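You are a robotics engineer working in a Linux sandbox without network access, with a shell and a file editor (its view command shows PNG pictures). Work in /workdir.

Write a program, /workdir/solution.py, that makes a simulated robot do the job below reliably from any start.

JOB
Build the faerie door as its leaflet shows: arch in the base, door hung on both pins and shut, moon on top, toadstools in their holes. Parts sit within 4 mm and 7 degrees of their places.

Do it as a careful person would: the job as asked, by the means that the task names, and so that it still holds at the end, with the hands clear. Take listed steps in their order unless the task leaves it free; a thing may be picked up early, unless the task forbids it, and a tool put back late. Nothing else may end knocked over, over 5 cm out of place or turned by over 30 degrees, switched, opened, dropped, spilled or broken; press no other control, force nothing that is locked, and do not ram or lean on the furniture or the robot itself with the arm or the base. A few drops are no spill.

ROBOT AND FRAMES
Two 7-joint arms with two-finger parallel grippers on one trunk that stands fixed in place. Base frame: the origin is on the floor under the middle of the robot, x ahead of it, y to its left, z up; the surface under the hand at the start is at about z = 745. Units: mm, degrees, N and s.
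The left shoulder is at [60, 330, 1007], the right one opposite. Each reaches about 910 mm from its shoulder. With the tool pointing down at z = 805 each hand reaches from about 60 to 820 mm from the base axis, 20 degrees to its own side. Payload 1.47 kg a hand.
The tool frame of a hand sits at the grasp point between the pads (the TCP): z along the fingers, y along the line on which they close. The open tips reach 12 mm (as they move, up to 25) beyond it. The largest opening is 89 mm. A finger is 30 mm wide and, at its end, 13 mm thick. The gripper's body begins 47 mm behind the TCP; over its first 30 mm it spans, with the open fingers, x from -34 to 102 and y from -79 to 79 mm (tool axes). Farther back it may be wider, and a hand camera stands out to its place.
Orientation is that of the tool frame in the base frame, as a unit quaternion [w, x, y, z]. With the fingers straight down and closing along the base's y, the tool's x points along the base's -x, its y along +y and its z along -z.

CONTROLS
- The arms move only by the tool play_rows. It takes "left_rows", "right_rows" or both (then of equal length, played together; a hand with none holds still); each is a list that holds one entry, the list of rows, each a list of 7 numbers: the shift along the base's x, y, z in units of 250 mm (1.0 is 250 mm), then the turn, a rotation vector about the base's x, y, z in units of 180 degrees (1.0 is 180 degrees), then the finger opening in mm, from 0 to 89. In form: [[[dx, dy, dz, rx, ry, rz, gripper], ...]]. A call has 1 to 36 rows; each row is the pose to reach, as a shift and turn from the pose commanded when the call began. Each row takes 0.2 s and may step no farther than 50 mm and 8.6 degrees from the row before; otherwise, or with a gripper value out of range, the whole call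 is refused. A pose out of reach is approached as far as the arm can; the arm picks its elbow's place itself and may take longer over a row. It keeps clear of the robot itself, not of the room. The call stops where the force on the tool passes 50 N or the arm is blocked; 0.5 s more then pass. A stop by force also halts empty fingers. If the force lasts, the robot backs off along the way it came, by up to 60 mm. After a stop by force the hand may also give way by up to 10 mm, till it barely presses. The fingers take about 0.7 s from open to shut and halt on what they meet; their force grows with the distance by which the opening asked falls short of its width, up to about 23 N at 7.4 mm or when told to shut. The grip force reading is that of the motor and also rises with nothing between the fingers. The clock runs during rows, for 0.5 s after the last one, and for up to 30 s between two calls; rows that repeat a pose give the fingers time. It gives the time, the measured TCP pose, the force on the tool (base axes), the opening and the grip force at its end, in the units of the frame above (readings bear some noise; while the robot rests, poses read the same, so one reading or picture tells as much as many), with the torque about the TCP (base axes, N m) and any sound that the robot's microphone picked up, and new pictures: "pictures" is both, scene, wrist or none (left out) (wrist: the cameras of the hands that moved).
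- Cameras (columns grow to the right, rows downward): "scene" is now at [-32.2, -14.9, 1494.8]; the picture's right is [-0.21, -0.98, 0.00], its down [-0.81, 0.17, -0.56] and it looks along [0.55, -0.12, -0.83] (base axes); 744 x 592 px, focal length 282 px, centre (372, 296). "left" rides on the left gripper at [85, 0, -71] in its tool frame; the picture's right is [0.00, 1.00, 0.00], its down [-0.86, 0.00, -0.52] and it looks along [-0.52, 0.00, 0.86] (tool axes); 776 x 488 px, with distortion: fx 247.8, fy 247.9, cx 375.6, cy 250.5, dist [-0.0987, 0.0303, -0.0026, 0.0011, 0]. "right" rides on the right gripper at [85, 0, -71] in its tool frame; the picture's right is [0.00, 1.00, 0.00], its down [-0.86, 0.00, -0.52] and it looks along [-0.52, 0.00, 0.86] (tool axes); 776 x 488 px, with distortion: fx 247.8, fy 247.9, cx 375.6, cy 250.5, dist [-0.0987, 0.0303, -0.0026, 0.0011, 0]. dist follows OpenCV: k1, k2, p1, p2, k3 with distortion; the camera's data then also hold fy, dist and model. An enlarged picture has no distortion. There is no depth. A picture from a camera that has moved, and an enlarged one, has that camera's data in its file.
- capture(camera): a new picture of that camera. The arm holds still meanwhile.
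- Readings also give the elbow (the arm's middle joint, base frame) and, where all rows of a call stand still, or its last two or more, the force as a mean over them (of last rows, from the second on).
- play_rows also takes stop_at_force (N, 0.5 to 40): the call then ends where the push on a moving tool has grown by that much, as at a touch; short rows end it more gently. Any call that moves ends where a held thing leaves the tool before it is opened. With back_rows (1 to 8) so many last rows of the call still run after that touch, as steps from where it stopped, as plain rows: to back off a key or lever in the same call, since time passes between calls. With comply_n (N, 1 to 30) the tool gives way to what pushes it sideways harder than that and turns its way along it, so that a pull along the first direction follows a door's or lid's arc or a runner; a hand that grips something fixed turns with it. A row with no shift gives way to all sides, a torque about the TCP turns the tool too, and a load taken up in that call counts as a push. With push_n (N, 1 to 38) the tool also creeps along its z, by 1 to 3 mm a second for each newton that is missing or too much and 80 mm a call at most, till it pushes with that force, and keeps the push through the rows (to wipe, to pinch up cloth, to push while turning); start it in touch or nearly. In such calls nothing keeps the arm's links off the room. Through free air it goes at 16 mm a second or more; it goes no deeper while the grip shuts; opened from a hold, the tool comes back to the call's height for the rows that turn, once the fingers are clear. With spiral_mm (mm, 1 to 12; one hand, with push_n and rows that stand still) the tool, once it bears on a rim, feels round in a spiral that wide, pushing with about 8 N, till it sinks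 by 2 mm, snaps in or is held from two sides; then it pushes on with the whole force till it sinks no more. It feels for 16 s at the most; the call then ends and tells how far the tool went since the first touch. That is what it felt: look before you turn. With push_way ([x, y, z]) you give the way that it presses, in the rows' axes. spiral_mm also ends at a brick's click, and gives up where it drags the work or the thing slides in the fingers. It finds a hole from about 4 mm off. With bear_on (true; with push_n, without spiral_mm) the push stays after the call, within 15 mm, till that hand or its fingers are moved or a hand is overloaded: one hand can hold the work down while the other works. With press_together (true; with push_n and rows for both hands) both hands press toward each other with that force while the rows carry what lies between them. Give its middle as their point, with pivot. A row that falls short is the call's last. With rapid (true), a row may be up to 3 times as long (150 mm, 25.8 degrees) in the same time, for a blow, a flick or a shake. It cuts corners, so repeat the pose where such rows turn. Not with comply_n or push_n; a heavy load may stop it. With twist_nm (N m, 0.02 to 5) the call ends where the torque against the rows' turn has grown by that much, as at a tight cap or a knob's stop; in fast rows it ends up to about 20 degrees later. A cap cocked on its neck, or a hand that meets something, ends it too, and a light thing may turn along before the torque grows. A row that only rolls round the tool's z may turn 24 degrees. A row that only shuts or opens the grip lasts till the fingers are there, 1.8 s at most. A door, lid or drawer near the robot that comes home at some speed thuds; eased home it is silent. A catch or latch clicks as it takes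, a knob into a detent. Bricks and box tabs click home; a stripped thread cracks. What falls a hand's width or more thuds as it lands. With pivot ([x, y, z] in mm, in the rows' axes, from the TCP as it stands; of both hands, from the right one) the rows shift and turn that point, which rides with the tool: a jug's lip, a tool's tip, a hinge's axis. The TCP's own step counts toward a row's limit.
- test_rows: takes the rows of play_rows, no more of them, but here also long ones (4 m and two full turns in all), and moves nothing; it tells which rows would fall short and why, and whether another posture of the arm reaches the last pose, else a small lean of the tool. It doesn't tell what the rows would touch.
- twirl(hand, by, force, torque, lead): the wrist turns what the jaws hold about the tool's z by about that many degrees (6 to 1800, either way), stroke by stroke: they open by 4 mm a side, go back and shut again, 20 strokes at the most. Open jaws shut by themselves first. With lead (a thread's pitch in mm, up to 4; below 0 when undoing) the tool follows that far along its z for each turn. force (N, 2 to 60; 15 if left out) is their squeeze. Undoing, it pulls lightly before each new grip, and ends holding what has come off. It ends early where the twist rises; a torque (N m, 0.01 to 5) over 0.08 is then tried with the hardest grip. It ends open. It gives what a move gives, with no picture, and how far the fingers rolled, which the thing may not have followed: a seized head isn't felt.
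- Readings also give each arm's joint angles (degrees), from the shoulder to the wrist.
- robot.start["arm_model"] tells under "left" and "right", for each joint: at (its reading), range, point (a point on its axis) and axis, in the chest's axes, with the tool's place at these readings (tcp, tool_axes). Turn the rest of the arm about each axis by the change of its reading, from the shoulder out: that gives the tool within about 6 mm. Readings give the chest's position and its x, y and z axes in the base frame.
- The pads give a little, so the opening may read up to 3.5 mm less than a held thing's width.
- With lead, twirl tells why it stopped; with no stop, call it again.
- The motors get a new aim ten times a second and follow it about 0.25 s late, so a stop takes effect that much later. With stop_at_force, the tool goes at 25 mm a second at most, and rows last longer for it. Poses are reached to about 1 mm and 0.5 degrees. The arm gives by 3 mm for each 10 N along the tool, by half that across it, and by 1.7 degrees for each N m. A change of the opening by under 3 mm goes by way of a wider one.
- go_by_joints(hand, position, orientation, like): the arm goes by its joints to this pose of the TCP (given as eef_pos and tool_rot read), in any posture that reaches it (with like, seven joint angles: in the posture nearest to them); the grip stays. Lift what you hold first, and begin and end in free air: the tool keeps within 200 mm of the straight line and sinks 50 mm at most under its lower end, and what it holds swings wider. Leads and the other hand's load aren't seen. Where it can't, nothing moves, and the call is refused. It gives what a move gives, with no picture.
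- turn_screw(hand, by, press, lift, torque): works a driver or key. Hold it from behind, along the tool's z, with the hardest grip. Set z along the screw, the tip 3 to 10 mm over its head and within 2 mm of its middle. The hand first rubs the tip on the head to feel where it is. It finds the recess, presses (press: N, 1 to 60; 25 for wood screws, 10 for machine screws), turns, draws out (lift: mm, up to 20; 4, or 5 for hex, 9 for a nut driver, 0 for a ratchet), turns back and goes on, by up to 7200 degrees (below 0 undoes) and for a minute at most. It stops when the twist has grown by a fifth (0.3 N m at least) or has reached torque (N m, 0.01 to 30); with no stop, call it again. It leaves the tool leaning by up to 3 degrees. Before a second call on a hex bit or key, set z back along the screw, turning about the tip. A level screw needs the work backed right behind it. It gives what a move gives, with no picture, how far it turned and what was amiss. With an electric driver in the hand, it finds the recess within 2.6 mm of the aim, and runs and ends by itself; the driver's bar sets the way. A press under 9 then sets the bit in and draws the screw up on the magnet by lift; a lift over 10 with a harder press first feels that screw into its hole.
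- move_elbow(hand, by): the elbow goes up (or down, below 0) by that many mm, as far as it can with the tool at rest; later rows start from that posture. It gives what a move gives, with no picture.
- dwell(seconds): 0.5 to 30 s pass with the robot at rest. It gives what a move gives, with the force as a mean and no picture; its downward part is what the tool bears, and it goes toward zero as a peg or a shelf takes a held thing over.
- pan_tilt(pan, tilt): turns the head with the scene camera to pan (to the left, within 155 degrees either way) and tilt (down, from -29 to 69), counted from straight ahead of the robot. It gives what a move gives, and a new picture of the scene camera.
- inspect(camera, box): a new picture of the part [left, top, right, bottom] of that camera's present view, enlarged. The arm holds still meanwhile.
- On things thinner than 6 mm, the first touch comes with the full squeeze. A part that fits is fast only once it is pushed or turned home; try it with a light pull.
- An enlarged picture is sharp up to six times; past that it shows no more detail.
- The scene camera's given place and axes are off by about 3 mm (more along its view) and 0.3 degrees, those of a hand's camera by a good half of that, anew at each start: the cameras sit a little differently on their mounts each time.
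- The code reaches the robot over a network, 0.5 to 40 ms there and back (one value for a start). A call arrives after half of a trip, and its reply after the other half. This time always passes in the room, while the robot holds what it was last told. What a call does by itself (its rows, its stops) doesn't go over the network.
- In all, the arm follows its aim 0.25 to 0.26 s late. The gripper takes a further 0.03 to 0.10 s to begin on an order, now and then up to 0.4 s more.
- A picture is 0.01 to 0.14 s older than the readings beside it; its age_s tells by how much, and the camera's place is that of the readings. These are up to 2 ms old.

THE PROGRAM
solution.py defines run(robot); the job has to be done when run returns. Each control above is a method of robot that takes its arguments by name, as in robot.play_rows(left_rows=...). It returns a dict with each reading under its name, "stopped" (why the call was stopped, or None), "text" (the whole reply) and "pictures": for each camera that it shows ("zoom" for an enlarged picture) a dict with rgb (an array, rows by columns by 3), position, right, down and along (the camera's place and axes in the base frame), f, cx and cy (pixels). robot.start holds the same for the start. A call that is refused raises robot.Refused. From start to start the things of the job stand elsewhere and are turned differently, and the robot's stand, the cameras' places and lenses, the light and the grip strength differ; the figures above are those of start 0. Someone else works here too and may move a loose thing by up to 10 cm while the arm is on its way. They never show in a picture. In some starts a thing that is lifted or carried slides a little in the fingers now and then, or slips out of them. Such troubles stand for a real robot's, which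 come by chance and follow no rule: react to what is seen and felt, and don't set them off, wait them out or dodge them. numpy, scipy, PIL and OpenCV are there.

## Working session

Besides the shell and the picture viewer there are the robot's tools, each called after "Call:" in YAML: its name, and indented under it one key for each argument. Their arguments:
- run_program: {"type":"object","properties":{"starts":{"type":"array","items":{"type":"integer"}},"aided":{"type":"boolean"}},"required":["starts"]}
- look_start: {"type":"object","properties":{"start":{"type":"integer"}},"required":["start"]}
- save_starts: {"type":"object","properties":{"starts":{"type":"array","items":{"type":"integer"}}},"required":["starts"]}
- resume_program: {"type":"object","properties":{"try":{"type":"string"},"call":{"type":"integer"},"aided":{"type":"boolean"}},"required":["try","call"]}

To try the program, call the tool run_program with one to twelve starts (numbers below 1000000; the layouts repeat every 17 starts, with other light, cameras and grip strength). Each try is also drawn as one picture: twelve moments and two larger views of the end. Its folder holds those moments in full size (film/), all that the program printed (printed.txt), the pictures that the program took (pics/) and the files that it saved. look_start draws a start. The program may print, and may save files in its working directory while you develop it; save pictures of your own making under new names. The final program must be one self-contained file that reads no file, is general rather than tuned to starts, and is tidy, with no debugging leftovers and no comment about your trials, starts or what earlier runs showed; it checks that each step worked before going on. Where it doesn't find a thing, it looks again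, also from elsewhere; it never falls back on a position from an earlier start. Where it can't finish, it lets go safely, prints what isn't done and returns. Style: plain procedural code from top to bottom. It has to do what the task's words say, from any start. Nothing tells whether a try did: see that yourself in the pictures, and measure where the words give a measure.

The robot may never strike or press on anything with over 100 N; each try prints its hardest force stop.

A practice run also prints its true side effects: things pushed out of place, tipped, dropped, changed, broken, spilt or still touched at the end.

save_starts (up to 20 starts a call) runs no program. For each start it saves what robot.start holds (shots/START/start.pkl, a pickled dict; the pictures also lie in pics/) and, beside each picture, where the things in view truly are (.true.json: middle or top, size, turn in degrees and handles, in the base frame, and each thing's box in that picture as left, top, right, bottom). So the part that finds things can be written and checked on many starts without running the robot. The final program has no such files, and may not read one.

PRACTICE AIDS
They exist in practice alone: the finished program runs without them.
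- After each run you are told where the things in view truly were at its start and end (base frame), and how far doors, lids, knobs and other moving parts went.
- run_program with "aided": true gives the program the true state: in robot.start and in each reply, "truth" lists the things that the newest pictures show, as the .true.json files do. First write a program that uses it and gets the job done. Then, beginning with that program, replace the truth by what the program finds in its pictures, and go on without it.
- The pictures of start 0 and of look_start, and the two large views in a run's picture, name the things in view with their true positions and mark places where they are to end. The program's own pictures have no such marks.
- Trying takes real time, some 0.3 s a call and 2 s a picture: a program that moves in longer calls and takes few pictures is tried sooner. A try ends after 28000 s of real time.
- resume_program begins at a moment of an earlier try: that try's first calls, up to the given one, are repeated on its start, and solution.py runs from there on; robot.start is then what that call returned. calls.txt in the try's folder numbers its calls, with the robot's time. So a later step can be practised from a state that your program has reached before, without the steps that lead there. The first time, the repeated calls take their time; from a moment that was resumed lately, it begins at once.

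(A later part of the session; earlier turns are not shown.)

```bash
cd /workdir; cat dev/src/60_planning*
```

```text
# ---------------------------------------------------------------- choosing grasps and places

# Ways to hold each part: the middle between the pads, the closing axis, the width, how far the tips best reach
# past the middle, how far the hand may lean about that axis from over the part's top, and a cost.
GRIPS = dict(arch=[((0, 0, 139), Y, 16, 24, 40, 0), ((45, 0, 65), X, 22, 9, 180, 10),
                   ((-45, 0, 62), X, 22, 9, 180, 15)],
             door=[((0, 0, 98), Y, 6, 18, 40, 0), ((0, 0, 47), X, 74, 6, 180, 10)],
             moon=[((0, 0, 7), Y, 14, 4, 120, 0), ((0, 0, 22), Y, 11, 10, 180, 6), ((0, 0, 30), X, 40, 18, 180, 6)],
             red=[((0, 0, 62.7), X, 48, 16, 180, 0), ((0, 0, 34), X, 14, 8, 180, 15)],
             purple=[((0, 0, 48), X, 36, 16, 180, 0), ((0, 0, 22), X, 10.4, 7, 180, 15)])
# The turns from upright at which each part lies still, or sinks onto its side when let go.
LYING = dict(arch=[-90 * X, 86 * X], door=[-90 * X, 90 * X], moon=[-92 * X, 92 * X, 66 * Y, -66 * Y],
             red=[74 * X, 90 * X], purple=[74 * X, 90 * X])


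@lru_cache(maxsize=None)
def grasps(name):
    """All tool poses in a part's frame that put enough of the pads on it."""
    found, skin = [], SHAPES[name]['skin']
    for grip, (middle, axis, width, best_depth, most_lean, cost) in enumerate(GRIPS[name]):
        side, tip = (skin[:, :3] - middle) @ axis, fingertip(width)
        touch = (abs(abs(side) - width / 2) < 0.8) & (np.sign(side) * (skin[:, 3:6] @ axis) > 0.8)
        leans, depths, variants = range(-most_lean, most_lean + 1, 10), range(best_depth, -7, -2), []
        for lean, depth, aside in product(leans, depths, (0, -5, 5, -9, 9, -13, 13)):
            R = turn(axis, lean) @ np.array([np.cross(axis, -Z), axis, -Z]).T
            T = pose(middle + R @ (aside, 0, depth - tip), R)
            x, _, z = apply(inverse(T), skin[touch, :3]).T
            covered = ((abs(x) < 15) & (z < tip - 0.7) & (z > tip - 37)).sum()
            variants.append((T, covered, lean, 0.3 * (best_depth - depth + abs(aside))))
        most = max(covered for _, covered, _, _ in variants)
        for (T, covered, lean, penalty), spin in product(variants, (0, 180)):
            T = T @ pose(R=turn(Z, spin))
            hinges_unseen = name in ('arch', 'door') and T[0, 0] > 0.5
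            if covered > (0.08 if name == 'door' and grip else 0.25) * most:
                found.append(dict(T=T, width=width, kind=(grip, lean, spin),
                                  cost=cost + penalty + 30 * (1 - covered / most) + 12 * hinges_unseen))
    return sorted(found, key=lambda grasp: grasp['cost'])


def hung(degrees):
    """The door on its pins and opened so far, in the arch's frame."""
    return pose(HINGE_ON_ARCH, turn(Z, -degrees)) @ pose(-HINGE_ON_DOOR)


def berth(host, seat, depth, aside=(0, 0, 0), cost=0):
    """A part's seat in a host's frame. It is lowered by depth, after coming in from aside."""
    return dict(host=host, seat=seat, depth=depth, aside=np.array(aside, float), cost=cost)


def homes(name):
    """Where the leaflet has each part."""
    if name == 'arch':
        return [berth('base', pose((0, 32, 13.7)), 14.3)]
    if name == 'door':
        return [berth('arch', hung(a), 15.5, (0, -20, 0), 0.1 * abs(a - 70)) for a in range(50, 111, 10)]
    if name == 'moon':
        return [berth('arch', pose((0, 0, 153), turn(Z, spin)), 8.5) for spin in (0, 180)]
    hole = (68, -26, 13) if name == 'red' else (-73.9, -28, 13)
    return [berth('base', pose(hole, turn(Z, spin)), 15) for spin in range(0, 360, 20)]


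def surroundings(name):
    """Points on all the things but this one."""
    return np.vstack([apply(WORLD[n], SHAPES[n]['points']) for n in things_beside(name)])


def openness(name, spots):
    """How far each of some level spots is from the other things that rise over it; tall things count as nearer."""
    taken = surroundings(name) - spots[0, 2] * Z
    taken = taken[taken[:, 2] > 3]
    return (np.linalg.norm(spots[:, None, :2] - taken[:, :2], axis=2) - 0.3 * taken[:, 2]).min(axis=1)


def on_board(name, lean):
    """The roomiest spots on the board for a part that leans so, best with its top towards the robot."""
    R, spots = turn(lean), np.array(list(product(range(-170, 171, 34), range(-100, 101, 25), (9,))))
    middle, lowest = R @ SHAPES[name]['middle'], (SHAPES[name]['corners'] @ R.T)[:, 2].min()
    clear = openness(name, apply(WORLD['board'], spots))
    return [berth('board', pose(spots[i], turn(Z, spin)) @ pose((-middle[0], -middle[1], -lowest), R), 0,
                  cost=0.15 * (clear.max() - clear[i]) + 6 * (1 + (turn(Z, spin) @ R)[1, 2]))
            for i in np.argsort(-clear)[:10] for spin in range(0, 360, 30)]


def stands(name):
    """Where a part can stand upright, to be taken anew."""
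    if name == 'moon':
        return on_board(name, 0 * X)
    spot = dict(arch=(-130, 70, 9), door=(-130, -40, 9), red=(100, -95.2, 9), purple=(170, -95.2, 9))[name]
    spins = range(0, 360, 20 if 'round' in SHAPES[name] else 180)
    return [berth('board', pose(spot, turn(Z, spin)), 12) for spin in spins]


def beds(name, T):
    """Where a part can lie: a list of places for each way of lying, the least turn from T first."""
    leans = sorted(LYING[name], key=lambda lean: angle(turn(lean)[2], T[2, :3]))
    return [on_board(name, lean) for lean in leans]


def raised(goal, height, aside=0):
    """A part's pose at a height over the mouth of its seat."""
    return WORLD[goal['host']] @ shifted(goal['seat'], Z * (goal['depth'] + height) + aside * goal['aside'])


def freed(name, T):
    """Where a part is lifted to first: up, and the door also out from over the pins."""
    near_pins = (name == 'door' and 'arch' in WORLD
                 and np.linalg.norm(apply(T, HINGE_ON_DOOR) - apply(WORLD['arch'], HINGE_ON_ARCH)) < 25)
    return shifted(T, 25 * Z - (20 * WORLD['arch'][:3, 1] if near_pins else 0))


def clear_of(name, grasp):
    """The tool's pose in the part's frame when drawn back till the fingers are clear of it."""
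    x, _, z = apply(inverse(grasp), SHAPES[name]['points']).T
    return grasp @ pose((0, 0, z[abs(x) < 25].min() - 45))


def opened(width):
    return min(89, width + 14)


def can_pass(hand, poses, opening, **options):
    """Whether the arm can pass through all the poses with room to spare."""
    q = None
    for T in poses:
        q = posture(hand, T, q)
        if q is None or room(hand, T, q, opening, **options) < 0:
            return False
    return True


def fits_hand(name, grasp):
    """Whether nothing but the pads would touch the part."""
    points, width = apply(inverse(grasp['T']), SHAPES[name]['points']), grasp['width']
    return all(least_gap(hand_shape(round(opening)), pose((0, 0, -back)), points) > least
               for opening, back, least in ((width + 2, 0, 0.5), (opened(width), 0, 2), (opened(width), 20, 2)))


def can_take(hand, name, T, grasp, ignore=(), extra=0):
    at, clear, options = T @ grasp['T'], T @ clear_of(name, grasp['T']), dict(ignore=(name, *ignore), extra=extra)
    return (can_pass(hand, [at, between(at, clear, 0.4), clear], opened(grasp['width']), **options)
            and can_pass(hand, [at, shifted(at, 25 * Z), freed(name, T) @ grasp['T']], grasp['width'], **options))


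def can_put(hand, name, grasp, goal, ignore=(), extra=0):
    seat, options = raised(goal, -goal['depth']), dict(load=(name, inverse(grasp['T'])), extra=extra)
    coming = [raised(goal, height, aside) @ grasp['T'] for height, aside in ((5, 0), (11, 0), (11, 1), (22, 1))]
    return (can_take(hand, name, seat, grasp, ignore, extra)
            and can_pass(hand, [seat @ grasp['T']], grasp['width'], ignore=(name, goal['host'], *ignore), **options)
            and can_pass(hand, coming, grasp['width'], ignore=(name, *ignore), **options))


def lean_cost(tools):
    lean = np.degrees(np.arccos(np.clip(-tools[..., 2, 2], -1, 1)))
    return np.where(lean < 82, 0.3 * lean + 0.006 * lean ** 2, np.inf)


def stretch(hand, tools):
    """A cost for wrists far from the shoulder, or very near it."""
    wrists = tools[..., :2, 3] - 250 * tools[..., :2, 2]
    distance = np.linalg.norm(wrists - shoulder(hand)[:2], axis=-1)
    return np.where(distance > 790, np.inf, 0.04 * abs(distance - np.clip(distance, 340, 540)))


def lowest_tip(T, width):
    tips = [(x, y * (width / 2 + 6), fingertip(width) - z)
            for x, z in ((-16, 2.5), (-13.5, 0), (13.5, 0), (16, 2.5)) for y in (-1, 1)]
    return apply(T, tips)[:, 2].min()


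def same_poses(name):
    """The poses in which a part would look just as it does."""
    T = WORLD[name]
    if 'round' not in SHAPES[name]:
        return [T]
    level = unit(np.cross(Z, T[:3, 2]))
    T = pose(T[:3, 3], np.array([level, np.cross(T[:3, 2], level), T[:3, 2]]).T) if angle(T[:3, 2], Z) > 1 else T
    return [T @ pose(R=turn(Z, spin)) for spin in range(0, 180, 15)]


def candidate_moves(name, goals, tried):
    """The (hand, part's pose, grasp) choices that keep the tips off the ground, and each one's cost for each goal."""
    floor, seats = corners(name)[:, 2].min(), np.array([raised(goal, -goal['depth']) for goal in goals])
    mouth = seats[0, 2, 3] + goals[0]['depth'] if seats[0, 2, 2] > 0.9 else WORLD['board'][2, 3] + 9
    choices, costs = [], []
    for T in same_poses(name):
        kinds = []
        for grasp in grasps(name):
            at, there, width = T @ grasp['T'], seats @ grasp['T'], grasp['width']
            if (at[2, 2] > -0.3 or there[0, 2, 2] > -0.1 or kinds.count(grasp['kind']) > 1
                    or lowest_tip(at, width) < floor + 0.8 or lowest_tip(there[0], width) < mouth + 1.5):
                continue
            kinds.append(grasp['kind'])
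            turning = np.degrees(np.arccos(np.clip((there[:, :3, :3] * at[:3, :3]).sum(axis=(1, 2)) / 2 - 0.5, -1, 1)))
            cost = grasp['cost'] + lean_cost(at) + lean_cost(there) + 0.02 * turning + [goal['cost'] for goal in goals]
            for hand in HANDS:
                choices.append((hand, T, grasp))
                costs.append(cost + stretch(hand, at) + stretch(hand, there) + 2 * parked(hand)
                             + (0, 8, np.inf)[tried.count((name, hand, grasp['kind']))])
    return choices, np.reshape(costs, (-1, len(goals)))


def can_carry(hand, name, T, grasp, goal):
    """Whether there is a clear path for a part from T to over a goal."""
    start, end = freed(name, T) @ grasp['T'], raised(goal, 22, 1) @ grasp['T']
    q0, q1, lying = posture(hand, start), posture(hand, end), WORLD.pop(name)
    load = name, inverse(grasp['T'])
    path = q0 is not None and q1 is not None and route(hand, start, q0, end, q1, grasp['width'], load)
    WORLD[name] = lying
    return bool(path)


def plan_move(name, goals, tried, most=500, **options):
    """The easiest hand and grasp that take a part from where it is to one of the goals, or None."""
    choices, costs = candidate_moves(name, goals, tried)
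    takes, puts, routes = {}, {}, 0
    for row, column in zip(*np.unravel_index(np.argsort(costs, axis=None), costs.shape)):
        (hand, T, grasp), goal = choices[row], goals[column]
        ending = hand, id(grasp), column
        if costs[row, column] > most or len(takes) + len(puts) > 2000 or routes > 12:
            break
        if row not in takes and puts.get(ending, True):
            takes[row] = fits_hand(name, grasp) and can_take(hand, name, T, grasp, **options)
        if takes.get(row) and ending not in puts:
            puts[ending] = can_put(hand, name, grasp, goal, **options)
        if takes.get(row) and puts[ending]:
            routes += 1
            if can_carry(hand, name, T, grasp, goal):
                WORLD[name] = T
                takes[row] = way_to(hand, T @ clear_of(name, grasp['T']), opened(grasp['width']))
                if takes[row]:
                    return hand, grasp, goal
    return None


def first_plan(name, ways, tried):
    """The plan for the first of the (goals, options) ways that has one, or None."""
    return next(filter(None, (plan_move(name, goals, tried, **options) for goals, options in ways)), None)


def ways_home(name):
    return [(homes(name), options) for options in (dict(extra=6, most=30), dict(extra=2, most=45), {})]


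def ways_to_stand(name):
    return [] if standing(name) else [(stands(name), options) for options in (dict(extra=6, most=70), {})]


def ways_to_lie(name):
    return [(goals, options) for options in (dict(extra=3), {}, dict(ignore=('clutter',)))
            for goals in beds(name, WORLD[name])]


def slides(name, foot):
    """The level shifts that take a loose part freely to a more open place, and not towards the table's edge.

    Gives each with what it gains.
    """
    points, board, found = apply(WORLD[name], SHAPES[name]['points']) + 4 * Z, WORLD['board'][:3, 3], []

    def gap(shift):
        return min(least_gap(SHAPES[n], WORLD[n], points + shift, 1) for n in things_beside(name))

    least = gap(0) - 3
    for bearing in range(0, 360, 15):
        shifts = np.outer(range(0, 81, 10), turn(Z, bearing) @ X)
        worth = openness(name, foot + shifts) - 0.2 * np.linalg.norm(foot + shifts - board, axis=1)
        free = np.cumprod([gap(s) > least and s[0] > min(-1, board[0] - 110 - foot[0]) for s in shifts])
        best = np.argmax(np.where(free, worth, -np.inf)[2:]) + 2
        if free[best] and worth[best] > worth[0]:
            found.append((shifts[best], worth[best] - worth[0]))
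    return found


def shoves(name):
    """Ways to slide a loose part with the closed fingers: the hand, the tool's pose behind the part, and the shift."""
    points, others, fingers, options = apply(WORLD[name], SHAPES[name]['points']), surroundings(name), hand_shape(0), []
    foot = np.r_[apply(WORLD[name], SHAPES[name]['middle'])[:2], points[:, 2].min()]
    leans = [0 * X] + [lean * turn(Z, bearing) @ X for lean in (20, 40, 55) for bearing in range(0, 360, 45)]
    for (shift, gain), lean, spin in product(slides(name, foot), leans, range(0, 360, 90)):
        heading = turn(Z, np.degrees(np.arctan2(shift[1], shift[0])))
        T = pose(foot, turn(lean) @ heading @ turn(Z, spin) @ DOWN) @ pose((0, 0, -fingertip(0)))
        cost, rise = lean_cost(T) + 6 * (spin % 180 == 0) - gain, foot[2] - lowest_tip(T, 0)
        options += [(cost + abs(aside) + 0.4 * height, shifted(T, heading @ (0, aside, rise + height)), shift)
                    for aside, height in product((0, -12, 12), (2.5, 12, 22, 31))]
    for _, behind, shift in sorted(options, key=lambda option: option[0]):
        gap = least_gap(fingers, behind, points, 5)
        if gap > -1.5:
            continue
        while gap < 4.5:
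            behind = shifted(behind, -max(5 - gap, 2) * unit(shift))
            gap = least_gap(fingers, behind, points, 5)
        if least_gap(fingers, behind, others, 1) < 1:
            continue
        sweep = line(behind, shifted(behind, shift + 5 * unit(shift)), 12)
        coming, going = ([T @ pose((0, 0, -back)) for back in (0, 30, 60)] for T in (behind, sweep[-1]))
        for hand in sorted(HANDS, key=lambda hand: stretch(hand, behind)):
            if can_pass(hand, coming, 0) and can_pass(hand, sweep + going, 0, ignore=(name,)):
                yield hand, behind, shift


def standing(name):
    """Whether a part is in its rack; the moon has none, and stands on the board."""
    if name != 'moon':
        return any(sits(name, WORLD[name], goal) for goal in stands(name))
    T = inverse(WORLD['board']) @ WORLD[name]
    return T[2, 2] > 0.99 and abs(T[2, 3] - 9) < 3


def neighbours(name):
    """The parts still to come that lie loose near a part or near its place, nearest first."""
    spots = np.array([apply(WORLD[name], SHAPES[name]['middle']), raised(homes(name)[0], 0)[:3, 3]])
    later = [n for n in PARTS[PARTS.index(name) + 1:] if n in WORLD and not at_home(n)]
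    distance = {n: np.linalg.norm((spots - apply(WORLD[n], SHAPES[n]['middle']))[:, :2], axis=1).min() for n in later}
    return sorted((n for n in later if distance[n] < 150), key=distance.get)


def sits(name, T, goal):
    """Whether a part at T is in a goal's seat; beside it, the part would stand higher."""
    seat = raised(goal, -goal['depth'])
    x, y, z = (inverse(seat) @ T)[:3, 3]
    turned = angle(T[:3, 2], seat[:3, 2]) if 'round' in SHAPES[name] else apart(T, seat)[1]
    return np.hypot(x, y) < 5 and -4 < z < 2.8 and turned < 6.5


def on_pins(T):
    """Whether the door at T would be down on both pins."""
    rings = np.outer((22, 72), Z)
    misses = apply(T, HINGE_ON_DOOR + rings) - apply(WORLD['arch'], HINGE_ON_ARCH + rings)
    return np.linalg.norm(misses, axis=1).max() < 3.8


def door_angle():
    """How far the door stands open."""
    door = inverse(WORLD['arch']) @ WORLD['door']
    return -np.degrees(np.arctan2(door[1, 0], door[0, 0]))


def at_home(name):
    if name not in WORLD or homes(name)[0]['host'] not in WORLD:
        return False
    return on_pins(WORLD[name]) if name == 'door' else any(sits(name, WORLD[name], goal) for goal in homes(name))
```

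```bash
cd /workdir; cat dev/src/70_job*
```

```text
# ---------------------------------------------------------------- handling parts

# The arch would rock along with a spiral, so its pins are felt for by taps at these offsets.
PROBES = [1.8 * turn(Z, bearing) @ X for bearing in (0, 180, 60, 240, 120, 300)]


def set_grip(hand, opening):
    play(hand, [tool(hand)] * 6, opening)


def take(hand, name, grasp):
    """Checks from just over the part that it is still there, then grips and lifts it."""
    clear = clear_of(name, grasp['T'])
    if not travel(hand, WORLD[name] @ clear, opened(grasp['width'])):
        raise Setback(f'there is no clear path to the {name}')
    T, sure = measure(name, WORLD[name], [photograph(hand, corners(name))], (4, 2, 1), (2, 2, 0.1, 0.1, 0.1, 1))
    if sure < 0.25 or np.linalg.norm(corners(name, T) - corners(name), axis=1).max() > 4:
        raise Setback(f'the {name} is not where it was')
    WORLD[name] = T
    settle(hand, T @ clear @ pose((0, 0, 10)))
    if feel(hand, T @ grasp['T'], 4, 4):
        play(hand, [tool(hand) @ pose((0, 0, -1))])
    elif apart(tool(hand), T @ grasp['T'])[0] > 0.8:
        settle(hand, T @ grasp['T'], stop_at_force=4)
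    if apart(tool(hand), T @ grasp['T'])[0] < 4:
        set_grip(hand, 0)
    if abs(STATE[hand + '_grip_width'] - grasp['width'] + 1) > 4:
        set_grip(hand, opened(grasp['width']))
        follow(hand, line(tool(hand), T @ clear, 8))
        raise Setback(f'the fingers did not close on the {name}')
    offset = (inverse(tool(hand)) @ WORLD.pop(name) @ grasp['T'])[:3, 3]
    HELD[hand] = name, shifted(inverse(grasp['T']), offset * (1, 0, 1))
    up = shifted(tool(hand), 25 * Z)
    follow(hand, line(tool(hand), up, 4) + line(up, shifted(tool(hand), (freed(name, T) - T)[:3, 3]), 6))


def side_views(hand, host, points):
    """Pictures from the head and the idle hand, each set right by the host in it."""
    around = np.vstack([points, corners(host).clip(points.min(axis=0) - 110, points.max(axis=0) + 110)])
    shots = [photograph(camera, around, 10) for camera in ('scene', other_hand(hand))]
    return [shot for shot in shots if align(shot, host, (5, 2.5, 1.5), 0.5)[1] > 0.25]


def measure_hold(hand, host):
    """Sees how the part sits in the fingers now; it may have slid or turned between the pads. Gives by how much."""
    name, hold = HELD[hand]
    frame, shape, before = tool(hand), SHAPES[name], tool(hand) @ hold
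    shots = [photograph(hand, corners(name, before), 15)] + side_views(hand, host, corners(name, before))
    doubt = (6, 0.7, 6, 3 if 'round' in shape else 0.7, 5, 0.7)
    Rs = np.array([turn(frame[:3, 1], spin) for spin in RANDOM.normal(0, 12, 200)])
    ps = frame[:3, 3] + Rs @ (before - frame)[:3, 3] + RANDOM.normal(0, 7, (200, 2)) @ frame[:3, [0, 2]].T
    guesses = climb(shape, Rs @ before[:3, :3], ps, shots, in_the_way(name), frame[:3, [0, 2]].T, frame[:3, [1]].T)
    found = [measure(name, guess, shots, (5, 2.5, 1.2, 1), doubt, frame[:3, :3])
             for guess in [before] + [T for T, _ in guesses]]
    T, sure = max(found, key=lambda candidate: candidate[1] - 0.004 * min(sum(apart(candidate[0], before)), 15))
    askew = measure(name, T, shots)  # it may sit askew or have flipped over, if that suits the pictures clearly better
    if sure < 0.3:
        askew = best_of(askew, search(name, shots, apply(frame, list(product(range(-40, 41, 5), repeat=3)))))
    T, sure = askew if askew[1] > sure + 0.12 else (T, sure)
    if sure < 0.2:
        raise Setback(f'the {name} is not to be seen in the fingers')
    if 'round' in shape:  # a turn about its own axis makes no difference
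        T = min((T @ pose(R=turn(Z, spin)) for spin in range(0, 360, 2)), key=lambda same: apart(same, before)[1])
    HELD[hand] = name, inverse(frame) @ T
    return np.linalg.norm(corners(name, frame @ HELD[hand][1]) - corners(name, before), axis=1).max()


def host_in_place(hand, host):
    """A look from the carrying hand at what its part goes into. Gives whether that is still there."""
    if host != 'board':
        return measure_host(host, [photograph(hand, corners(host), 8)])
    around = apply(tool(hand) @ HELD[hand][1], list(product((-130, 130), (-130, 130), (0,))))
    measure_host(host, [photograph(hand, around, 8)])
    return True


def carrying(hand, T):
    """The tool's pose that puts the held part at T."""
    return T @ inverse(HELD[hand][1])


def grasp_now(hand):
    return dict(T=inverse(HELD[hand][1]), width=STATE[hand + '_grip_width'])


def check_hold(hand, goal, host):
    """Like measure_hold, but gives up where the part has slid so far that the hand could not bring it to its goal."""
    name, slid, felt = HELD[hand][0], measure_hold(hand, host), ('arch',) * (goal['host'] == 'arch')
    if slid > 8 and not can_put(hand, name, grasp_now(hand), goal, ignore=('clutter', *felt), extra=-2):
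        raise Setback(f'the {name} has slid too far in the fingers')
    return slid


def bring(hand, goal):
    """Carries the held part to over its goal, with a look at it before setting off and after each touch on the way."""
    for _ in range(5):
        if apart(tool(hand), carrying(hand, raised(goal, 22, 1)))[0] < 15:
            return
        check_hold(hand, goal, 'board')
        if not travel(hand, carrying(hand, raised(goal, 22, 1))):
            break
    raise Setback(f'there is no clear path for the {HELD[hand][0]}')


def line_up(hand, goal):
    """Brings the part just over its seat, looking again after each large correction."""
    for _ in range(3):
        if check_hold(hand, goal, goal['host']) < 3:
            break
        settle(hand, carrying(hand, raised(goal, 14, 1)), stop_at_force=5)
    if goal['aside'].any():
        feel(hand, carrying(hand, raised(goal, 11, 1)), 4, 5)
        feel(hand, carrying(hand, raised(goal, 11)), 4, 5)
        measure_hold(hand, goal['host'])
    settle(hand, carrying(hand, raised(goal, 4)), stop_at_force=5)


def lower(hand, goal, grope):
    """Lowers the part by touch; with grope, it feels round for the seat from the rim. Gives whether it went in."""
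    name, host, depth = HELD[hand][0], goal['host'], goal['depth']
    seat = carrying(hand, raised(goal, -depth))
    below = shifted(seat, -2.5 * Z)

    def height():
        return tool(hand)[2, 3] - seat[2, 3]

    feel(hand, below, 1.5, 3)
    if not depth:
        return True
    rough, grope = height() > 1.5, grope and abs(height() - depth) < 3
    if grope and host != 'arch':
        play(hand, [tool(hand)] * 2, push_n=5, spiral_mm=3, push_way=[0, 0, -1])
    for aside in PROBES if grope and host == 'arch' else ():
        if height() > depth - 3:
            up, over = shifted(tool(hand), 4 * Z), shifted(seat, aside + (height() + 4) * Z)
            play(hand, [up, up, over, over] + line(over, shifted(below, aside), 1.5), stop_at_force=3)
    if 1.5 < height() <= depth - 3:
        feel(hand, shifted(tool(hand), -(height() + 2.5) * Z), 1, 8)
    if rough:
        host_in_place(hand, host)
    measure_hold(hand, host)
    T = tool(hand) @ HELD[hand][1]
    return on_pins(T) if goal['aside'].any() else sits(name, T, goal)


def lift_out(hand, goal):
    up = shifted(tool(hand), Z * max(carrying(hand, raised(goal, 10))[2, 3] - tool(hand)[2, 3], 3))
    follow(hand, line(tool(hand), up, 3) + line(up, carrying(hand, raised(goal, 14, 1)), 4, 2))


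def let_go(hand):
    name, hold = HELD.pop(hand)
    WORLD[name] = tool(hand) @ hold
    set_grip(hand, opened(STATE[hand + '_grip_width']))
    follow(hand, line(tool(hand), WORLD[name] @ clear_of(name, inverse(hold)), 8))


def put(hand, goal):
    """Carries the held part to a goal and seats it there."""
    name, host = HELD[hand][0], goal['host']
    for attempt in range(5):
        bring(hand, goal)
        if not host_in_place(hand, host):
            if not locate(host) or (host in PARTS and not at_home(host)):
                raise Setback(f'the {host} is not in its place')
            continue
        line_up(hand, goal)
        if lower(hand, goal, attempt > 0):
            return let_go(hand)
        lift_out(hand, goal)
    raise Setback(f'the {name} does not go in')


def put_down(hand):
    """Frees the hand safely: the part goes back to a stand or onto the board, or else straight down."""
    (name, hold), grasp = HELD[hand], grasp_now(hand)
    goals = sum(beds(name, tool(hand) @ hold), stands(name))
    goals.sort(key=lambda goal: lean_cost(raised(goal, 0) @ grasp['T']) + goal['cost'])
    goal = next((goal for goal in goals if can_put(hand, name, grasp, goal)), None)
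    try:
        if goal:
            put(hand, goal)
    finally:
        if hand in HELD:
            height = corners(name, tool(hand) @ HELD[hand][1])[:, 2].min() - WORLD['table'][2, 3]
            feel(hand, shifted(tool(hand), -height * Z), 3, 4)
            let_go(hand)


def shove(name):
    """Slides a part that cannot be gripped where it lies to a more open place."""
    for hand, behind, shift in () if standing(name) else shoves(name):
        if travel(hand, behind @ pose((0, 0, -60)), 0):
            settle(hand, behind @ pose((0, 0, -50)))
            if not feel(hand, behind, 4, 4):
                feel(hand, shifted(behind, shift + 5 * unit(shift)), 4, 5)
                WORLD[name] = shifted(WORLD[name], (tool(hand) - behind)[:3, 3] - 5 * unit(shift))
            off = shifted(tool(hand), -3 * unit(shift))
            return follow(hand, [off] + line(off, off @ pose((0, 0, -60)), 10))
    raise Setback(f'there is no way to move the {name}')


def door_pushes():
    """Ways to push the door with the closed fingers, all the way or else half of it.

    Gives the hand, the door's angles on the way, and the tool's pose on the door.
    """
    start, fingers = max(door_angle(), 0), hand_shape(0)['corners']
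    whole = np.r_[np.arange(start + 12, 12, -4), np.arange(12, -3.1, -1.5)]
    for angles, spins in product((whole, whole[whole > start / 2]), ((90, -90), (0, 180))):
        for away, along, spin in product((10, 25, 0, 40), (0, 20, -20, 35, -35), spins):
            R = turn(X, away) @ turn(Y, along) @ turn(Z, spin) @ DOWN
            tips = fingers[fingers[:, 2] > 10] @ R.T
            contact = pose((5 - tips[:, 0].mean(), -2.9 - tips[:, 1].max(), 88 - tips[:, 2].min()), R)
            path = [WORLD['arch'] @ hung(a) @ contact for a in angles]
            coming, going = ([shifted(T, height * Z) for height in (45, 22, 0)] for T in (path[0], path[-1]))
            for hand in hands_near(WORLD['door'][:3, 3]):
                if can_pass(hand, coming, 0) and can_pass(hand, path[::2] + going[::-1], 0, ignore=('door',)):
                    yield hand, angles, contact


def shut_door():
    """Eases the door shut. That also brings back the arch, which the open door's weight may have tipped."""
    for hand, angles, contact in door_pushes():
        arches = [WORLD['arch'] if a > 12 else upright(WORLD['arch']) for a in angles]
        sweep = [arch @ hung(a) @ contact for arch, a in zip(arches, angles)]
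        if travel(hand, shifted(sweep[0], 45 * Z), 0):
            if not feel(hand, sweep[0], 5, 5):
                play(hand, sweep, stop_at_force=4)
                note('arch', arches[-1])
                WORLD['door'] = arches[-1] @ hung(max(angles[-1], 0))
            off = shifted(tool(hand), -10 * (tool(hand) @ inverse(contact))[:3, 1])
            return follow(hand, line(tool(hand), off, 4) + line(off, shifted(off, 45 * Z), 10))
    raise Setback('no hand can reach the front of the door')


def straighten():
    """The arch can tip in its sockets. Closing the fingers round where its bow should be sets it upright again."""
    arch = raised(homes('arch')[0], -homes('arch')[0]['depth'])
    for lean, spin, hand in product((0, -20, 20, -40, 40), (0, 180), hands_near(arch[:3, 3])):
        at = arch @ pose((0, 0, 94), turn(Y, lean)) @ pose((0, 0, 69), turn(Z, spin) @ DOWN)
        clear = at @ pose((0, 0, -70))
        if can_pass(hand, line(clear, at), 72) and travel(hand, clear, 72):
            if not feel(hand, at, 5, 4):
                for opening in (50, 42, 34, 26, 18, 50):
                    set_grip(hand, opening)
                note('arch', arch)
            return follow(hand, line(tool(hand), clear, 8))
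    raise Setback('no hand can reach the top of the arch')


# ---------------------------------------------------------------- the job

def tipped():
    return angle(WORLD['arch'][:3, 2], Z) > 1.5


def done(name, ajar=2.5):
    """Whether a part is in its place; the door has to be open by less than ajar, on an upright arch."""
    if not at_home(name):
        return False
    if name == 'door':
        return not tipped() and -4 < door_angle() < ajar
    return name != 'arch' or at_home('door') or not tipped()


def host_ready(name):
    """Whether what a part goes onto is in place. With the door off it, the arch also has to be upright."""
    if name == 'door' and name in WORLD and standing(name):
        return done('arch')
    return name not in ('door', 'moon') or at_home('arch')


def next_move(name, tried):
    """Home if that can be done; else to where the part is easier to take, or a neighbour out of its way.

    Gives the part to move, and the hand, grasp and goal for it; or None.
    """
    both_ends = np.vstack([corners(name), corners(name, raised(homes(name)[0], 0))])
    if least_gap(SHAPES['tray'], WORLD['tray'], both_ends, 100) < 70:
        find_tray()
    plan = first_plan(name, ways_home(name) + ways_to_stand(name), tried)
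    if plan:
        return name, *plan
    moved = [mover for mover, _, _ in tried]
    for mover in sorted([name] * (not standing(name)) + neighbours(name), key=moved.count):
        if mover != name and not locate(mover):
            continue
        plan = first_plan(mover, ways_to_stand(mover) * (mover != name) + ways_to_lie(mover), tried)
        if plan:
            return mover, *plan
    plan = plan_move(name, homes(name), tried, ignore=('clutter',))
    return plan and (name, *plan)


def move_part(name, tried):
    move = next_move(name, tried)
    if move is None:
        return shove(name)
    mover, hand, grasp, goal = move
    tried.append((mover, hand, grasp['kind']))
    take(hand, mover, grasp)
    put(hand, goal)


def recover():
    for hand in HANDS:
        try:
            if hand in HELD:
                put_down(hand)
            go_up(hand)
            if tool(hand)[2, 3] < WORLD['table'][2, 3] + 200:
                park(hand)
        except Setback as setback:
            print(setback)


def fit_part(name):
    """Does one step of the leaflet, and looks at the result. Gives whether it is done."""
    host, tried, pushes = homes(name)[0]['host'], [], 0
    for _ in range(14):
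        try:
            if (not host_ready(name) and not fit_part(host)) or not locate(name):
                break
            if done(name, 1.3 if pushes < 2 else 2.5):
                return True
            if name not in ('arch', 'door') or not at_home('door'):
                move_part(name, tried)
            elif tipped() and door_angle() < 15:
                straighten()
            else:
                pushes += 1
                shut_door()
        except Setback as setback:
            print(f'{name}: {setback}')
            recover()
    return False


def prepare():
    """Parks the arms, finds everything and calibrates the cameras."""
    for hand in sorted(HANDS, key=lambda hand: apart(tool(hand), PARKED[hand])[0]):
        park(hand)
    find_furniture()
    WORLD['unknown'] = WORLD['table']
    calibrate()
    WORLD.update({name: raised(stands(name)[0], -12) for name in ('arch', 'door')})
    WORLD['tray'] = pose(WORLD['board'][:3, 3] - 450 * Y, turn(Z, -90))  # as near as it can stand, till it is measured
    survey()


def unfinished():
    """A look at the whole from all cameras, with the hands clear. Gives the parts that are not as the leaflet shows."""
    for hand in HANDS:
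        park(hand)
    shots = [photograph(camera, np.vstack([corners('base'), corners('moon')]), 10) for camera in ('scene', *HANDS)]
    shots = [shot for shot in shots if align(shot, 'base', (5, 2.5, 1.5), 0.5)[1] > 0.25]
    doubtful = []
    for name in PARTS:
        T, sure = measure(name, WORLD[name], shots, (4, 2, 1.5), (3,) * 6)
        if sure > 0.4:
            note(name, T)
        if sure <= 0.4 or not done(name):
            doubtful.append(name)
    return doubtful


def touch_up():
    """Sets right what has shifted meanwhile, till a look at the whole shows nothing amiss. Gives what is not done."""
    for _ in range(3):
        doubtful = unfinished()
        left = [name for name in doubtful if not fit_part(name)]
        if left or not doubtful:
            break
    return left


def persist(step):
    """Does a step; after a setback it starts it afresh, twice at the most."""
    for _ in range(2):
        try:
            return step()
        except Setback as setback:
            print(setback)
            recover()
    return step()


def run(robot):
    STATE.update(robot.start, robot=robot)
    GRIP.update(left=89.0, right=89.0)
    MOUNT.update({hand: inverse(tool(hand)) @ camera_pose(robot.start['pictures'][hand]) for hand in HANDS})
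    MOUNT['scene'] = pose()
    WORLD.update(table=pose((480, -40, 745)), wall=pose(), bounds=pose())
    left = list(PARTS)
    try:
        persist(prepare)
        while left and fit_part(left[0]):
            left.pop(0)
        if not left:
            left = persist(touch_up)
        for hand in HANDS:
            park(hand)
    except Setback as setback:
        print(setback)
        recover()
    print('Not done: ' + ', '.join(left) if left else 'The faerie door is built.')
```

```bash
cd /workdir; cat dev/src/40_arms*
```

```text
# ---------------------------------------------------------------- arms

HANDS = ('left', 'right')
DOWN = np.diag([-1.0, 1, -1])
# An idle hand waits here, out of the way and with its camera on the work.
PARKED = dict(left=pose((390, 400, 1170), turn(Z, -75) @ DOWN @ turn(Y, -38)),
              right=pose((370, -330, 1170), turn(Z, 55) @ DOWN @ turn(Y, -36)))
FREE_AIR = 340  # the height over the table from which a swing, which may sink on its way, meets nothing
LOWEST_JOINTS = np.array([-170, -110, -1, 21, -165, 14, -167])
HIGHEST_JOINTS = np.array([170, 110, 1, 163, 165, 160, 167])
# How near a hand may come to each thing.
MARGINS = dict(table=0.7, board=0.7, base=1, arch=1, door=2, moon=3, red=3, purple=3, leaflet=6, tray=7,
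               clutter=0, wall=0, bounds=0, unknown=0)

STATE = {}  # the robot, and its newest readings
GRIP = {}   # the opening last asked of each hand
HELD = {}   # for a hand that holds a part: its name, and its pose in the tool frame
WORLD = {}  # the pose of each thing and zone


class Setback(Exception):
    """A step did not go as planned."""


def command(control, **arguments):
    try:
        reply = getattr(STATE['robot'], control)(**arguments)
    except STATE['robot'].Refused as refusal:
        raise Setback(f'{control} was refused: {refusal}')
    STATE.update(reply)
    return reply


def tool(hand):
    w, x, y, z = STATE[hand + '_tool_rot']
    return pose(STATE[hand + '_eef_pos'], Rotation.from_quat([x, y, z, w]).as_matrix())


def joints(hand):
    return np.array(STATE[hand + '_joint angles'], float)


def other_hand(hand):
    return HANDS[hand == 'left']


def forward(hand, q):
    """The tool's pose, and a point on and the direction of each joint's axis."""
    model = STATE['arm_model'][hand]
    R, p = np.array(STATE['chest axes'], float).T, np.array(STATE['chest position'], float)
    points, axes = [], []
    for point, axis, change in zip(np.array(model['point']), np.array(model['axis']), q - model['at']):
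        points.append(R @ point + p)
        axes.append(R @ axis)
        R = R @ turn(axis, change)
        p = points[-1] - R @ point
    return pose(R @ model['tcp'] + p, R @ np.array(model['tool_axes']).T), np.array(points), np.array(axes)


def shoulder(hand):
    return STATE['chest position'] + np.array(STATE['arm_model'][hand]['point'][0]) @ STATE['chest axes']


def solve(hand, T, q):
    """Joint angles near q that bring the tool to T with the elbow upright, or None."""
    free = np.array([1, 1, 0, 1, 1, 1, 1])
    q = q * free + (q[2], 0, 0, 0, 0, 0, 0)
    for _ in range(20):
        now, points, axes = forward(hand, q)
        error = np.r_[(T[:3, 3] - now[:3, 3]) / 300, cv2.Rodrigues(T[:3, :3] @ now[:3, :3].T)[0].ravel()]
        if np.linalg.norm(error) < 0.003:
            return q
        J = np.r_[np.cross(axes, now[:3, 3] - points).T / 300, axes.T] * free
        step = J.T @ np.linalg.solve(J @ J.T + 0.002 * np.eye(6), error)
        q = q + np.degrees(step) * min(1, 0.5 / abs(step).max())
    return None


def posture(hand, T, near=None):
    """Like solve, but within the joints' ranges, or at least no farther out of them than near."""
    if near is None:
        _, points, axes = forward(hand, np.zeros(7))
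        x, y, _ = apply(T, (0, 0, -250)) - points[0]
        near = np.array([np.degrees(np.arctan2(y, x)) * axes[0, 2], 0, 0, 105, 0, 75, 0])
        now, _, axes = forward(hand, near)
        twist = now[:3, :3].T @ T[:3, :3]
        spin = np.degrees(np.arctan2(twist[1, 0] - twist[0, 1], twist[0, 0] + twist[1, 1])) * (axes[6] @ now[:3, 2])
        q = solve(hand, T, near + (0, 0, 0, 0, 0, 0, spin))
        q = q if q is None else (q + 180) % 360 - 180
    else:
        q = solve(hand, T, near)
    lowest, highest = np.minimum(LOWEST_JOINTS, near - 1), np.maximum(HIGHEST_JOINTS, near + 1)
    return q if q is not None and (q > lowest).all() and (q < highest).all() else None


def arm_balls(hand, q):
    """Centres and radii of balls that cover the forearm and wrist (eight), the foot and upper arm (three), the hand."""
    T, points, _ = forward(hand, q)
    forearm = [points[3] + share * (points[5] - points[3]) for share in np.linspace(0, 1, 6)]
    upper = [points[1] - 130 * Z, points[1], (points[1] + points[3]) / 2]
    wrist, gripper = apply(T, [(0, 0, -265), (0, 0, -200)]), apply(T, [(0, 0, -90), (75, 0, -90), (0, 0, -10)])
    radii = np.array([80, 75, 70, 65, 65, 65, 60, 55, 65, 80, 75, 95, 45, 65])
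    return np.array([*forearm, *wrist, *upper, *gripper]), radii


@lru_cache(maxsize=None)
def parked_balls(hand):
    return arm_balls(hand, posture(hand, PARKED[hand]))


def arms_gap(balls, radii, theirs, their_radii):
    """The room between two arms. The robot lets no wrist come close to the other shoulder."""
    gap = np.linalg.norm(balls[:, None] - theirs, axis=2) - radii[:, None] - their_radii
    gap[4:8, 8:11] -= 40
    return gap.min()


def room(hand, T, q, opening, load=None, ignore=(), extra=0):
    """How many mm the arm, the hand and its load have to spare, up to 25. Loose parts get an extra margin."""
    fingers, (balls, radii) = hand_shape(round(opening)), arm_balls(hand, q)
    spare = arms_gap(balls, radii, *parked_balls(other_hand(hand)))
    own = apply(T, fingers['points'])
    carried = apply(T @ load[1], SHAPES[load[0]]['points']) if load else np.zeros((0, 3))
    for name, place in WORLD.items():
        shape = SHAPES[name]
        if name in ignore or spare < 0:
            continue
        gap = min(least_gap(shape, place, carried), (gaps(shape, apply(inverse(place), balls[:8])) - radii[:8]).min())
        if shape['radius'] < 100:
            gap = min(gap, least_gap(fingers, T, apply(place, shape['points'])))
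        else:
            gap = min(gap, least_gap(shape, place, own))
        spare = min(spare, gap - MARGINS[name] - extra * (name in ('moon', 'red', 'purple')))
    return min(spare, 25.0)


def line(A, B, step=25.0, degrees=7.0):
    distance, turned = apart(A, B)
    count = int(max(distance / step, turned / degrees)) + 1
    return [between(A, B, (i + 1) / count) for i in range(count)]


def walk(trip, poses, q, wanted):
    """Tries out poses for a (hand, opening, load) trip.

    Gives the last one as a stop, with its posture and room to spare; or None where there is less room than wanted.
    """
    hand, opening, load = trip
    for T in poses:
        before, q = q, posture(hand, T, q)
        if q is None or abs(q - before).max() > 30:
            return None
        spare = room(hand, T, q, opening, load)
        if spare < wanted(T):
            return None
    return dict(T=T, q=q, spare=spare)


def tops(trip, foot, enough):
    """A stop, and the stops that the hand can rise to from it."""
    found = [dict(foot, cost=0)]
    for inward in (0, 0.5):
        way, top = Z + inward * unit((shoulder(trip[0]) - foot['T'][:3, 3]) * (1, 1, 0)), foot
        for rise in (30, 65, 110, 160, 220, 290):
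            poses = line(top['T'], shifted(foot['T'], rise * way))
            top = walk(trip, poses, top['q'], lambda T: min(foot['spare'] - 1.5, enough))
            if top is None or top['T'][2, 3] > 1200:
                break
            found.append(dict(top, cost=rise * (1 + inward)))
    return found


def across(trip, a, b):
    """The straight way between two stops, or None if it is too narrow."""
    def wanted(T):
        return min([16] + [stop['spare'] - 1.5 + 0.15 * np.linalg.norm((T - stop['T'])[:3, 3]) for stop in (a, b)])
    count = int(max(apart(a['T'], b['T'])[0] / 25, abs(b['q'] - a['q']).sum() / 7)) + 1
    qs = np.linspace(a['q'], b['q'], count + 1)[1:]
    points = np.linspace(a['T'][:3, 3], b['T'][:3, 3], count + 1)[1:]
    poses = [pose(p, forward(trip[0], q)[0][:3, :3]) for p, q in zip(points[:-1], qs)] + [b['T']]
    likely = all(walk(trip, [poses[i]], qs[i], wanted) for i in {count // 2, count // 4, 3 * count // 4})
    return poses if likely and walk(trip, poses, a['q'], wanted) else None


def path_over(trip, first, last, enough=6):
    """A low path with enough room to spare between two stops: up, across and down. None if there is none."""
    direct = min(first['spare'], last['spare']) > 6 and across(trip, first, last)
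    if direct:
        return direct
    pairs = product(tops(trip, first, enough), tops(trip, last, enough))
    for a, b in sorted(pairs, key=lambda pair: sum(top['cost'] - 12 * min(top['spare'], 16) for top in pair)):
        poses = across(trip, a, b)
        if poses:
            return line(first['T'], a['T'], 18) + [a['T']] + poses + [b['T']] + line(b['T'], last['T'], 14)
    return None


def path_around(trip, first, last):
    """A path round things that keeps the load low and away from the table's edges. None if there is none."""
    hand, opening, (name, hold) = trip

    def underside(T):
        points = apply(T @ hold, SHAPES[name]['corners']) - WORLD['board'][:3, 3]
        return np.r_[points[:, :2].mean(axis=0), points[:, 2].min()]

    starts, ends = tops(trip, first, 6), tops(trip, last, 6)
    stops = [dict(stop, turned=0) for stop in starts] + [dict(stop, turned=1) for stop in ends]
    for turned in (0, 0.5, 1):
        q = first['q'] + turned * (last['q'] - first['q'])
        T = forward(hand, q)[0]
        shifts = list(product(range(-150, 301, 50), range(-350, 351, 50), (42, 62, 105))) - underside(T)
        stops += [dict(T=shifted(T, shift), q=q, turned=turned) for shift in shifts]
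    spots, turns = np.array([underside(stop['T']) for stop in stops]), np.array([stop['turned'] for stop in stops])
    risks = (20 + spots[:, 2]) * (1 + (((spots[:, :2] - (60, 0)) / (170, 300)) ** 2).sum(axis=1))
    turning, goal = 0.5 * apart(first['T'], last['T'])[1], len(starts)

    def costs(i):
        return (np.linalg.norm(spots - spots[i], axis=1) + turning * abs(turns - turns[i])) * (risks + risks[i]) / 2

    rest = costs(goal)
    queue, paths = sorted((cost + rest[i], cost, i, -1) for i, cost in enumerate(costs(0)[:goal])), {}
    while queue and len(paths) < 400:
        _, cost, i, before = heappop(queue)
        stop = stops[i]
        if 'spare' not in stop:
            q = posture(hand, stop['T'], stop['q'])
            spare = -1 if q is None else room(hand, stop['T'], q, opening, (name, hold))
            stop.update(q=q, spare=spare if spare >= 16 else -1)
        if i in paths or stop['spare'] < 0:
            continue
        poses = line(first['T'], stop['T'], 18) if before < 0 else across(trip, stops[before], stop)
        if poses:
            paths[i], onward = paths.get(before, []) + poses, cost + costs(i)
            if goal <= i < goal + len(ends):
                return paths[i] + line(stop['T'], last['T'], 14)
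            for near in np.flatnonzero(np.linalg.norm(spots - spots[i], axis=1) < 90):
                heappush(queue, (onward[near] + rest[near], onward[near], near, i))
    return None


def route(hand, start, q0, end, q1, opening, load=None, way=path_over, **options):
    first, last = (dict(T=T, q=q, spare=room(hand, T, q, opening, load)) for T, q in ((start, q0), (end, q1)))
    return way((hand, opening, load), first, last, **options)


def play(hand, poses, opening=None, **options):
    """Moves through the poses. Gives why it stopped early, or None."""
    GRIP[hand] = GRIP[hand] if opening is None else float(opening)
    for first in range(0, len(poses), 36):
        start = tool(hand)
        rows, last = [], start
        for T in poses[first:first + 36]:
            last = line(last, T, 48, 8.4)[0]
            rows.append([*((last[:3, 3] - start[:3, 3]) / 250).tolist(),
                         *(turn_vector(last[:3, :3] @ start[:3, :3].T) / 180).tolist(), GRIP[hand]])
        reply = command('play_rows', **{hand + '_rows': [rows]}, **options)
        empty = 'left the tool' in str(reply['stopped']) or reply[hand + '_grip_width'] < 2
        if hand in HELD and GRIP[hand] == 0 and empty:
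            raise Setback(f'the {HELD.pop(hand)[0]} left the fingers')
        if reply['stopped']:
            return reply['stopped']
    return None


def follow(hand, poses, opening=None):
    stopped = play(hand, poses + 3 * poses[-1:], opening)
    distance, turned = apart(tool(hand), poses[-1])
    if stopped or distance > 8 or turned > 4:
        raise Setback(f'the {hand} arm did not get there ({stopped})')


def settle(hand, T, **options):
    """A short straight move, corrected till the tool reads T as nearly as the joints allow."""
    for _ in range(3):
        stopped = play(hand, line(tool(hand), T, 4 if options else 12, 3), **options)
        distance, turned = apart(tool(hand), T)
        if stopped or (distance < 0.8 and turned < 0.5):
            return stopped
    return None


def feel(hand, T, step, force):
    """Goes straight to T in short steps, but no farther than a touch. Gives whether it touched."""
    return bool(play(hand, line(tool(hand), T, step, 2), stop_at_force=force))


def carry(hand, poses):
    """Follows a path by touch, as a load may slide in the fingers and meet something; then it backs off a little."""
    path = [tool(hand)] + poses
    if play(hand, poses, stop_at_force=3):
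        passed = path[:max(1, np.argmin([sum(apart(tool(hand), T)) for T in path]))]
        back = next((T for T in passed[::-1] if sum(apart(tool(hand), T)) > 15), path[0])
        follow(hand, line(tool(hand), back, 6, 3))
    else:
        follow(hand, poses[-1:])


def swing(hand, T):
    """Goes to T by the joints, with the elbow upright. For free air only."""
    x, y, z, w = Rotation.from_matrix(T[:3, :3]).as_quat().tolist()
    like = posture(hand, T)
    command('go_by_joints', hand=hand, position=T[:3, 3].tolist(), orientation=[w, x, y, z],
            like=(joints(hand) if like is None else like).tolist())


def parked(hand):
    return max(apart(tool(hand), PARKED[hand])) < 10


def way_to(hand, T, opening):
    """How the hand and its load get to T: the pose to swing out to if it is parked, and the path on; or None."""
    q1, load, start = posture(hand, T), HELD.get(hand), tool(hand)
    if q1 is None:
        return None
    if parked(hand):
        ready = posture(hand, pose((440, 110 if hand == 'left' else -110, WORLD['table'][2, 3] + FREE_AIR), DOWN))
        q0 = np.r_[ready[:6], q1[6]]
        start = forward(hand, q0)[0]
    else:
        q0 = solve(hand, start, joints(hand))
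    ends, width = (start, joints(hand) if q0 is None else q0, T, q1), STATE[hand + '_grip_width'] if load else opening
    rolls = load and 'round' in SHAPES[load[0]]  # it would roll far after a fall
    poses = ((rolls and route(hand, *ends, width, load, path_around)) or route(hand, *ends, width, load)
             or (load and route(hand, *ends, width, load, enough=0)))
    return poses and (start, poses)


def travel(hand, T, opening=89):
    """Takes the hand and its load to T, with the other arm out of the way. Gives whether there was a clear path."""
    way = way_to(hand, T, opening)
    if way:
        park(other_hand(hand))
        if parked(hand):
            swing(hand, way[0])
        if hand in HELD:
            carry(hand, way[1])
        else:
            follow(hand, way[1], opening)
        sag = forward(hand, posture(hand, T))[1][3, 2] - forward(hand, joints(hand))[1][3, 2]
        if sag > 35 and apart(tool(hand), T)[0] < 10:
            command('move_elbow', hand=hand, by=float(sag))
    return bool(way)


def go_up(hand):
    """Draws the hand back and takes it up into free air.

    It goes aside, best towards its shoulder, only where it would not reach or would meet the other arm.
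    """
    height, theirs = WORLD['table'][2, 3] + FREE_AIR, arm_balls(other_hand(hand), joints(other_hand(hand)))
    inward = unit((shoulder(hand) - tool(hand)[:3, 3]) * (1, 1, 0))
    asides = [0 * X] + [mm * turn(Z, bearing) @ inward for mm in (10, 20, 40) for bearing in (0, 45, -45, 90, -90)]

    def strain(step):
        q = solve(hand, step, joints(hand))
        if q is None:
            return np.linalg.norm(step[:3, 3] - shoulder(hand))
        return max(0, 40 - q[3], -arms_gap(*arm_balls(hand, q), *theirs))

    for first in (-30 * tool(hand)[:3, 2], 10 * (Z + inward), 30 * inward):  # a row out of reach ends the call
        if tool(hand)[2, 3] < height - 15:
            path = line(tool(hand), shifted(tool(hand), first), 8)
            while path[-1][2, 3] < height - 5:
                path.append(min((shifted(path[-1], 20 * Z + aside) for aside in asides), key=strain))
            play(hand, path)


def park(hand):
    if not parked(hand):
        go_up(hand)
        swing(hand, PARKED[hand])
```

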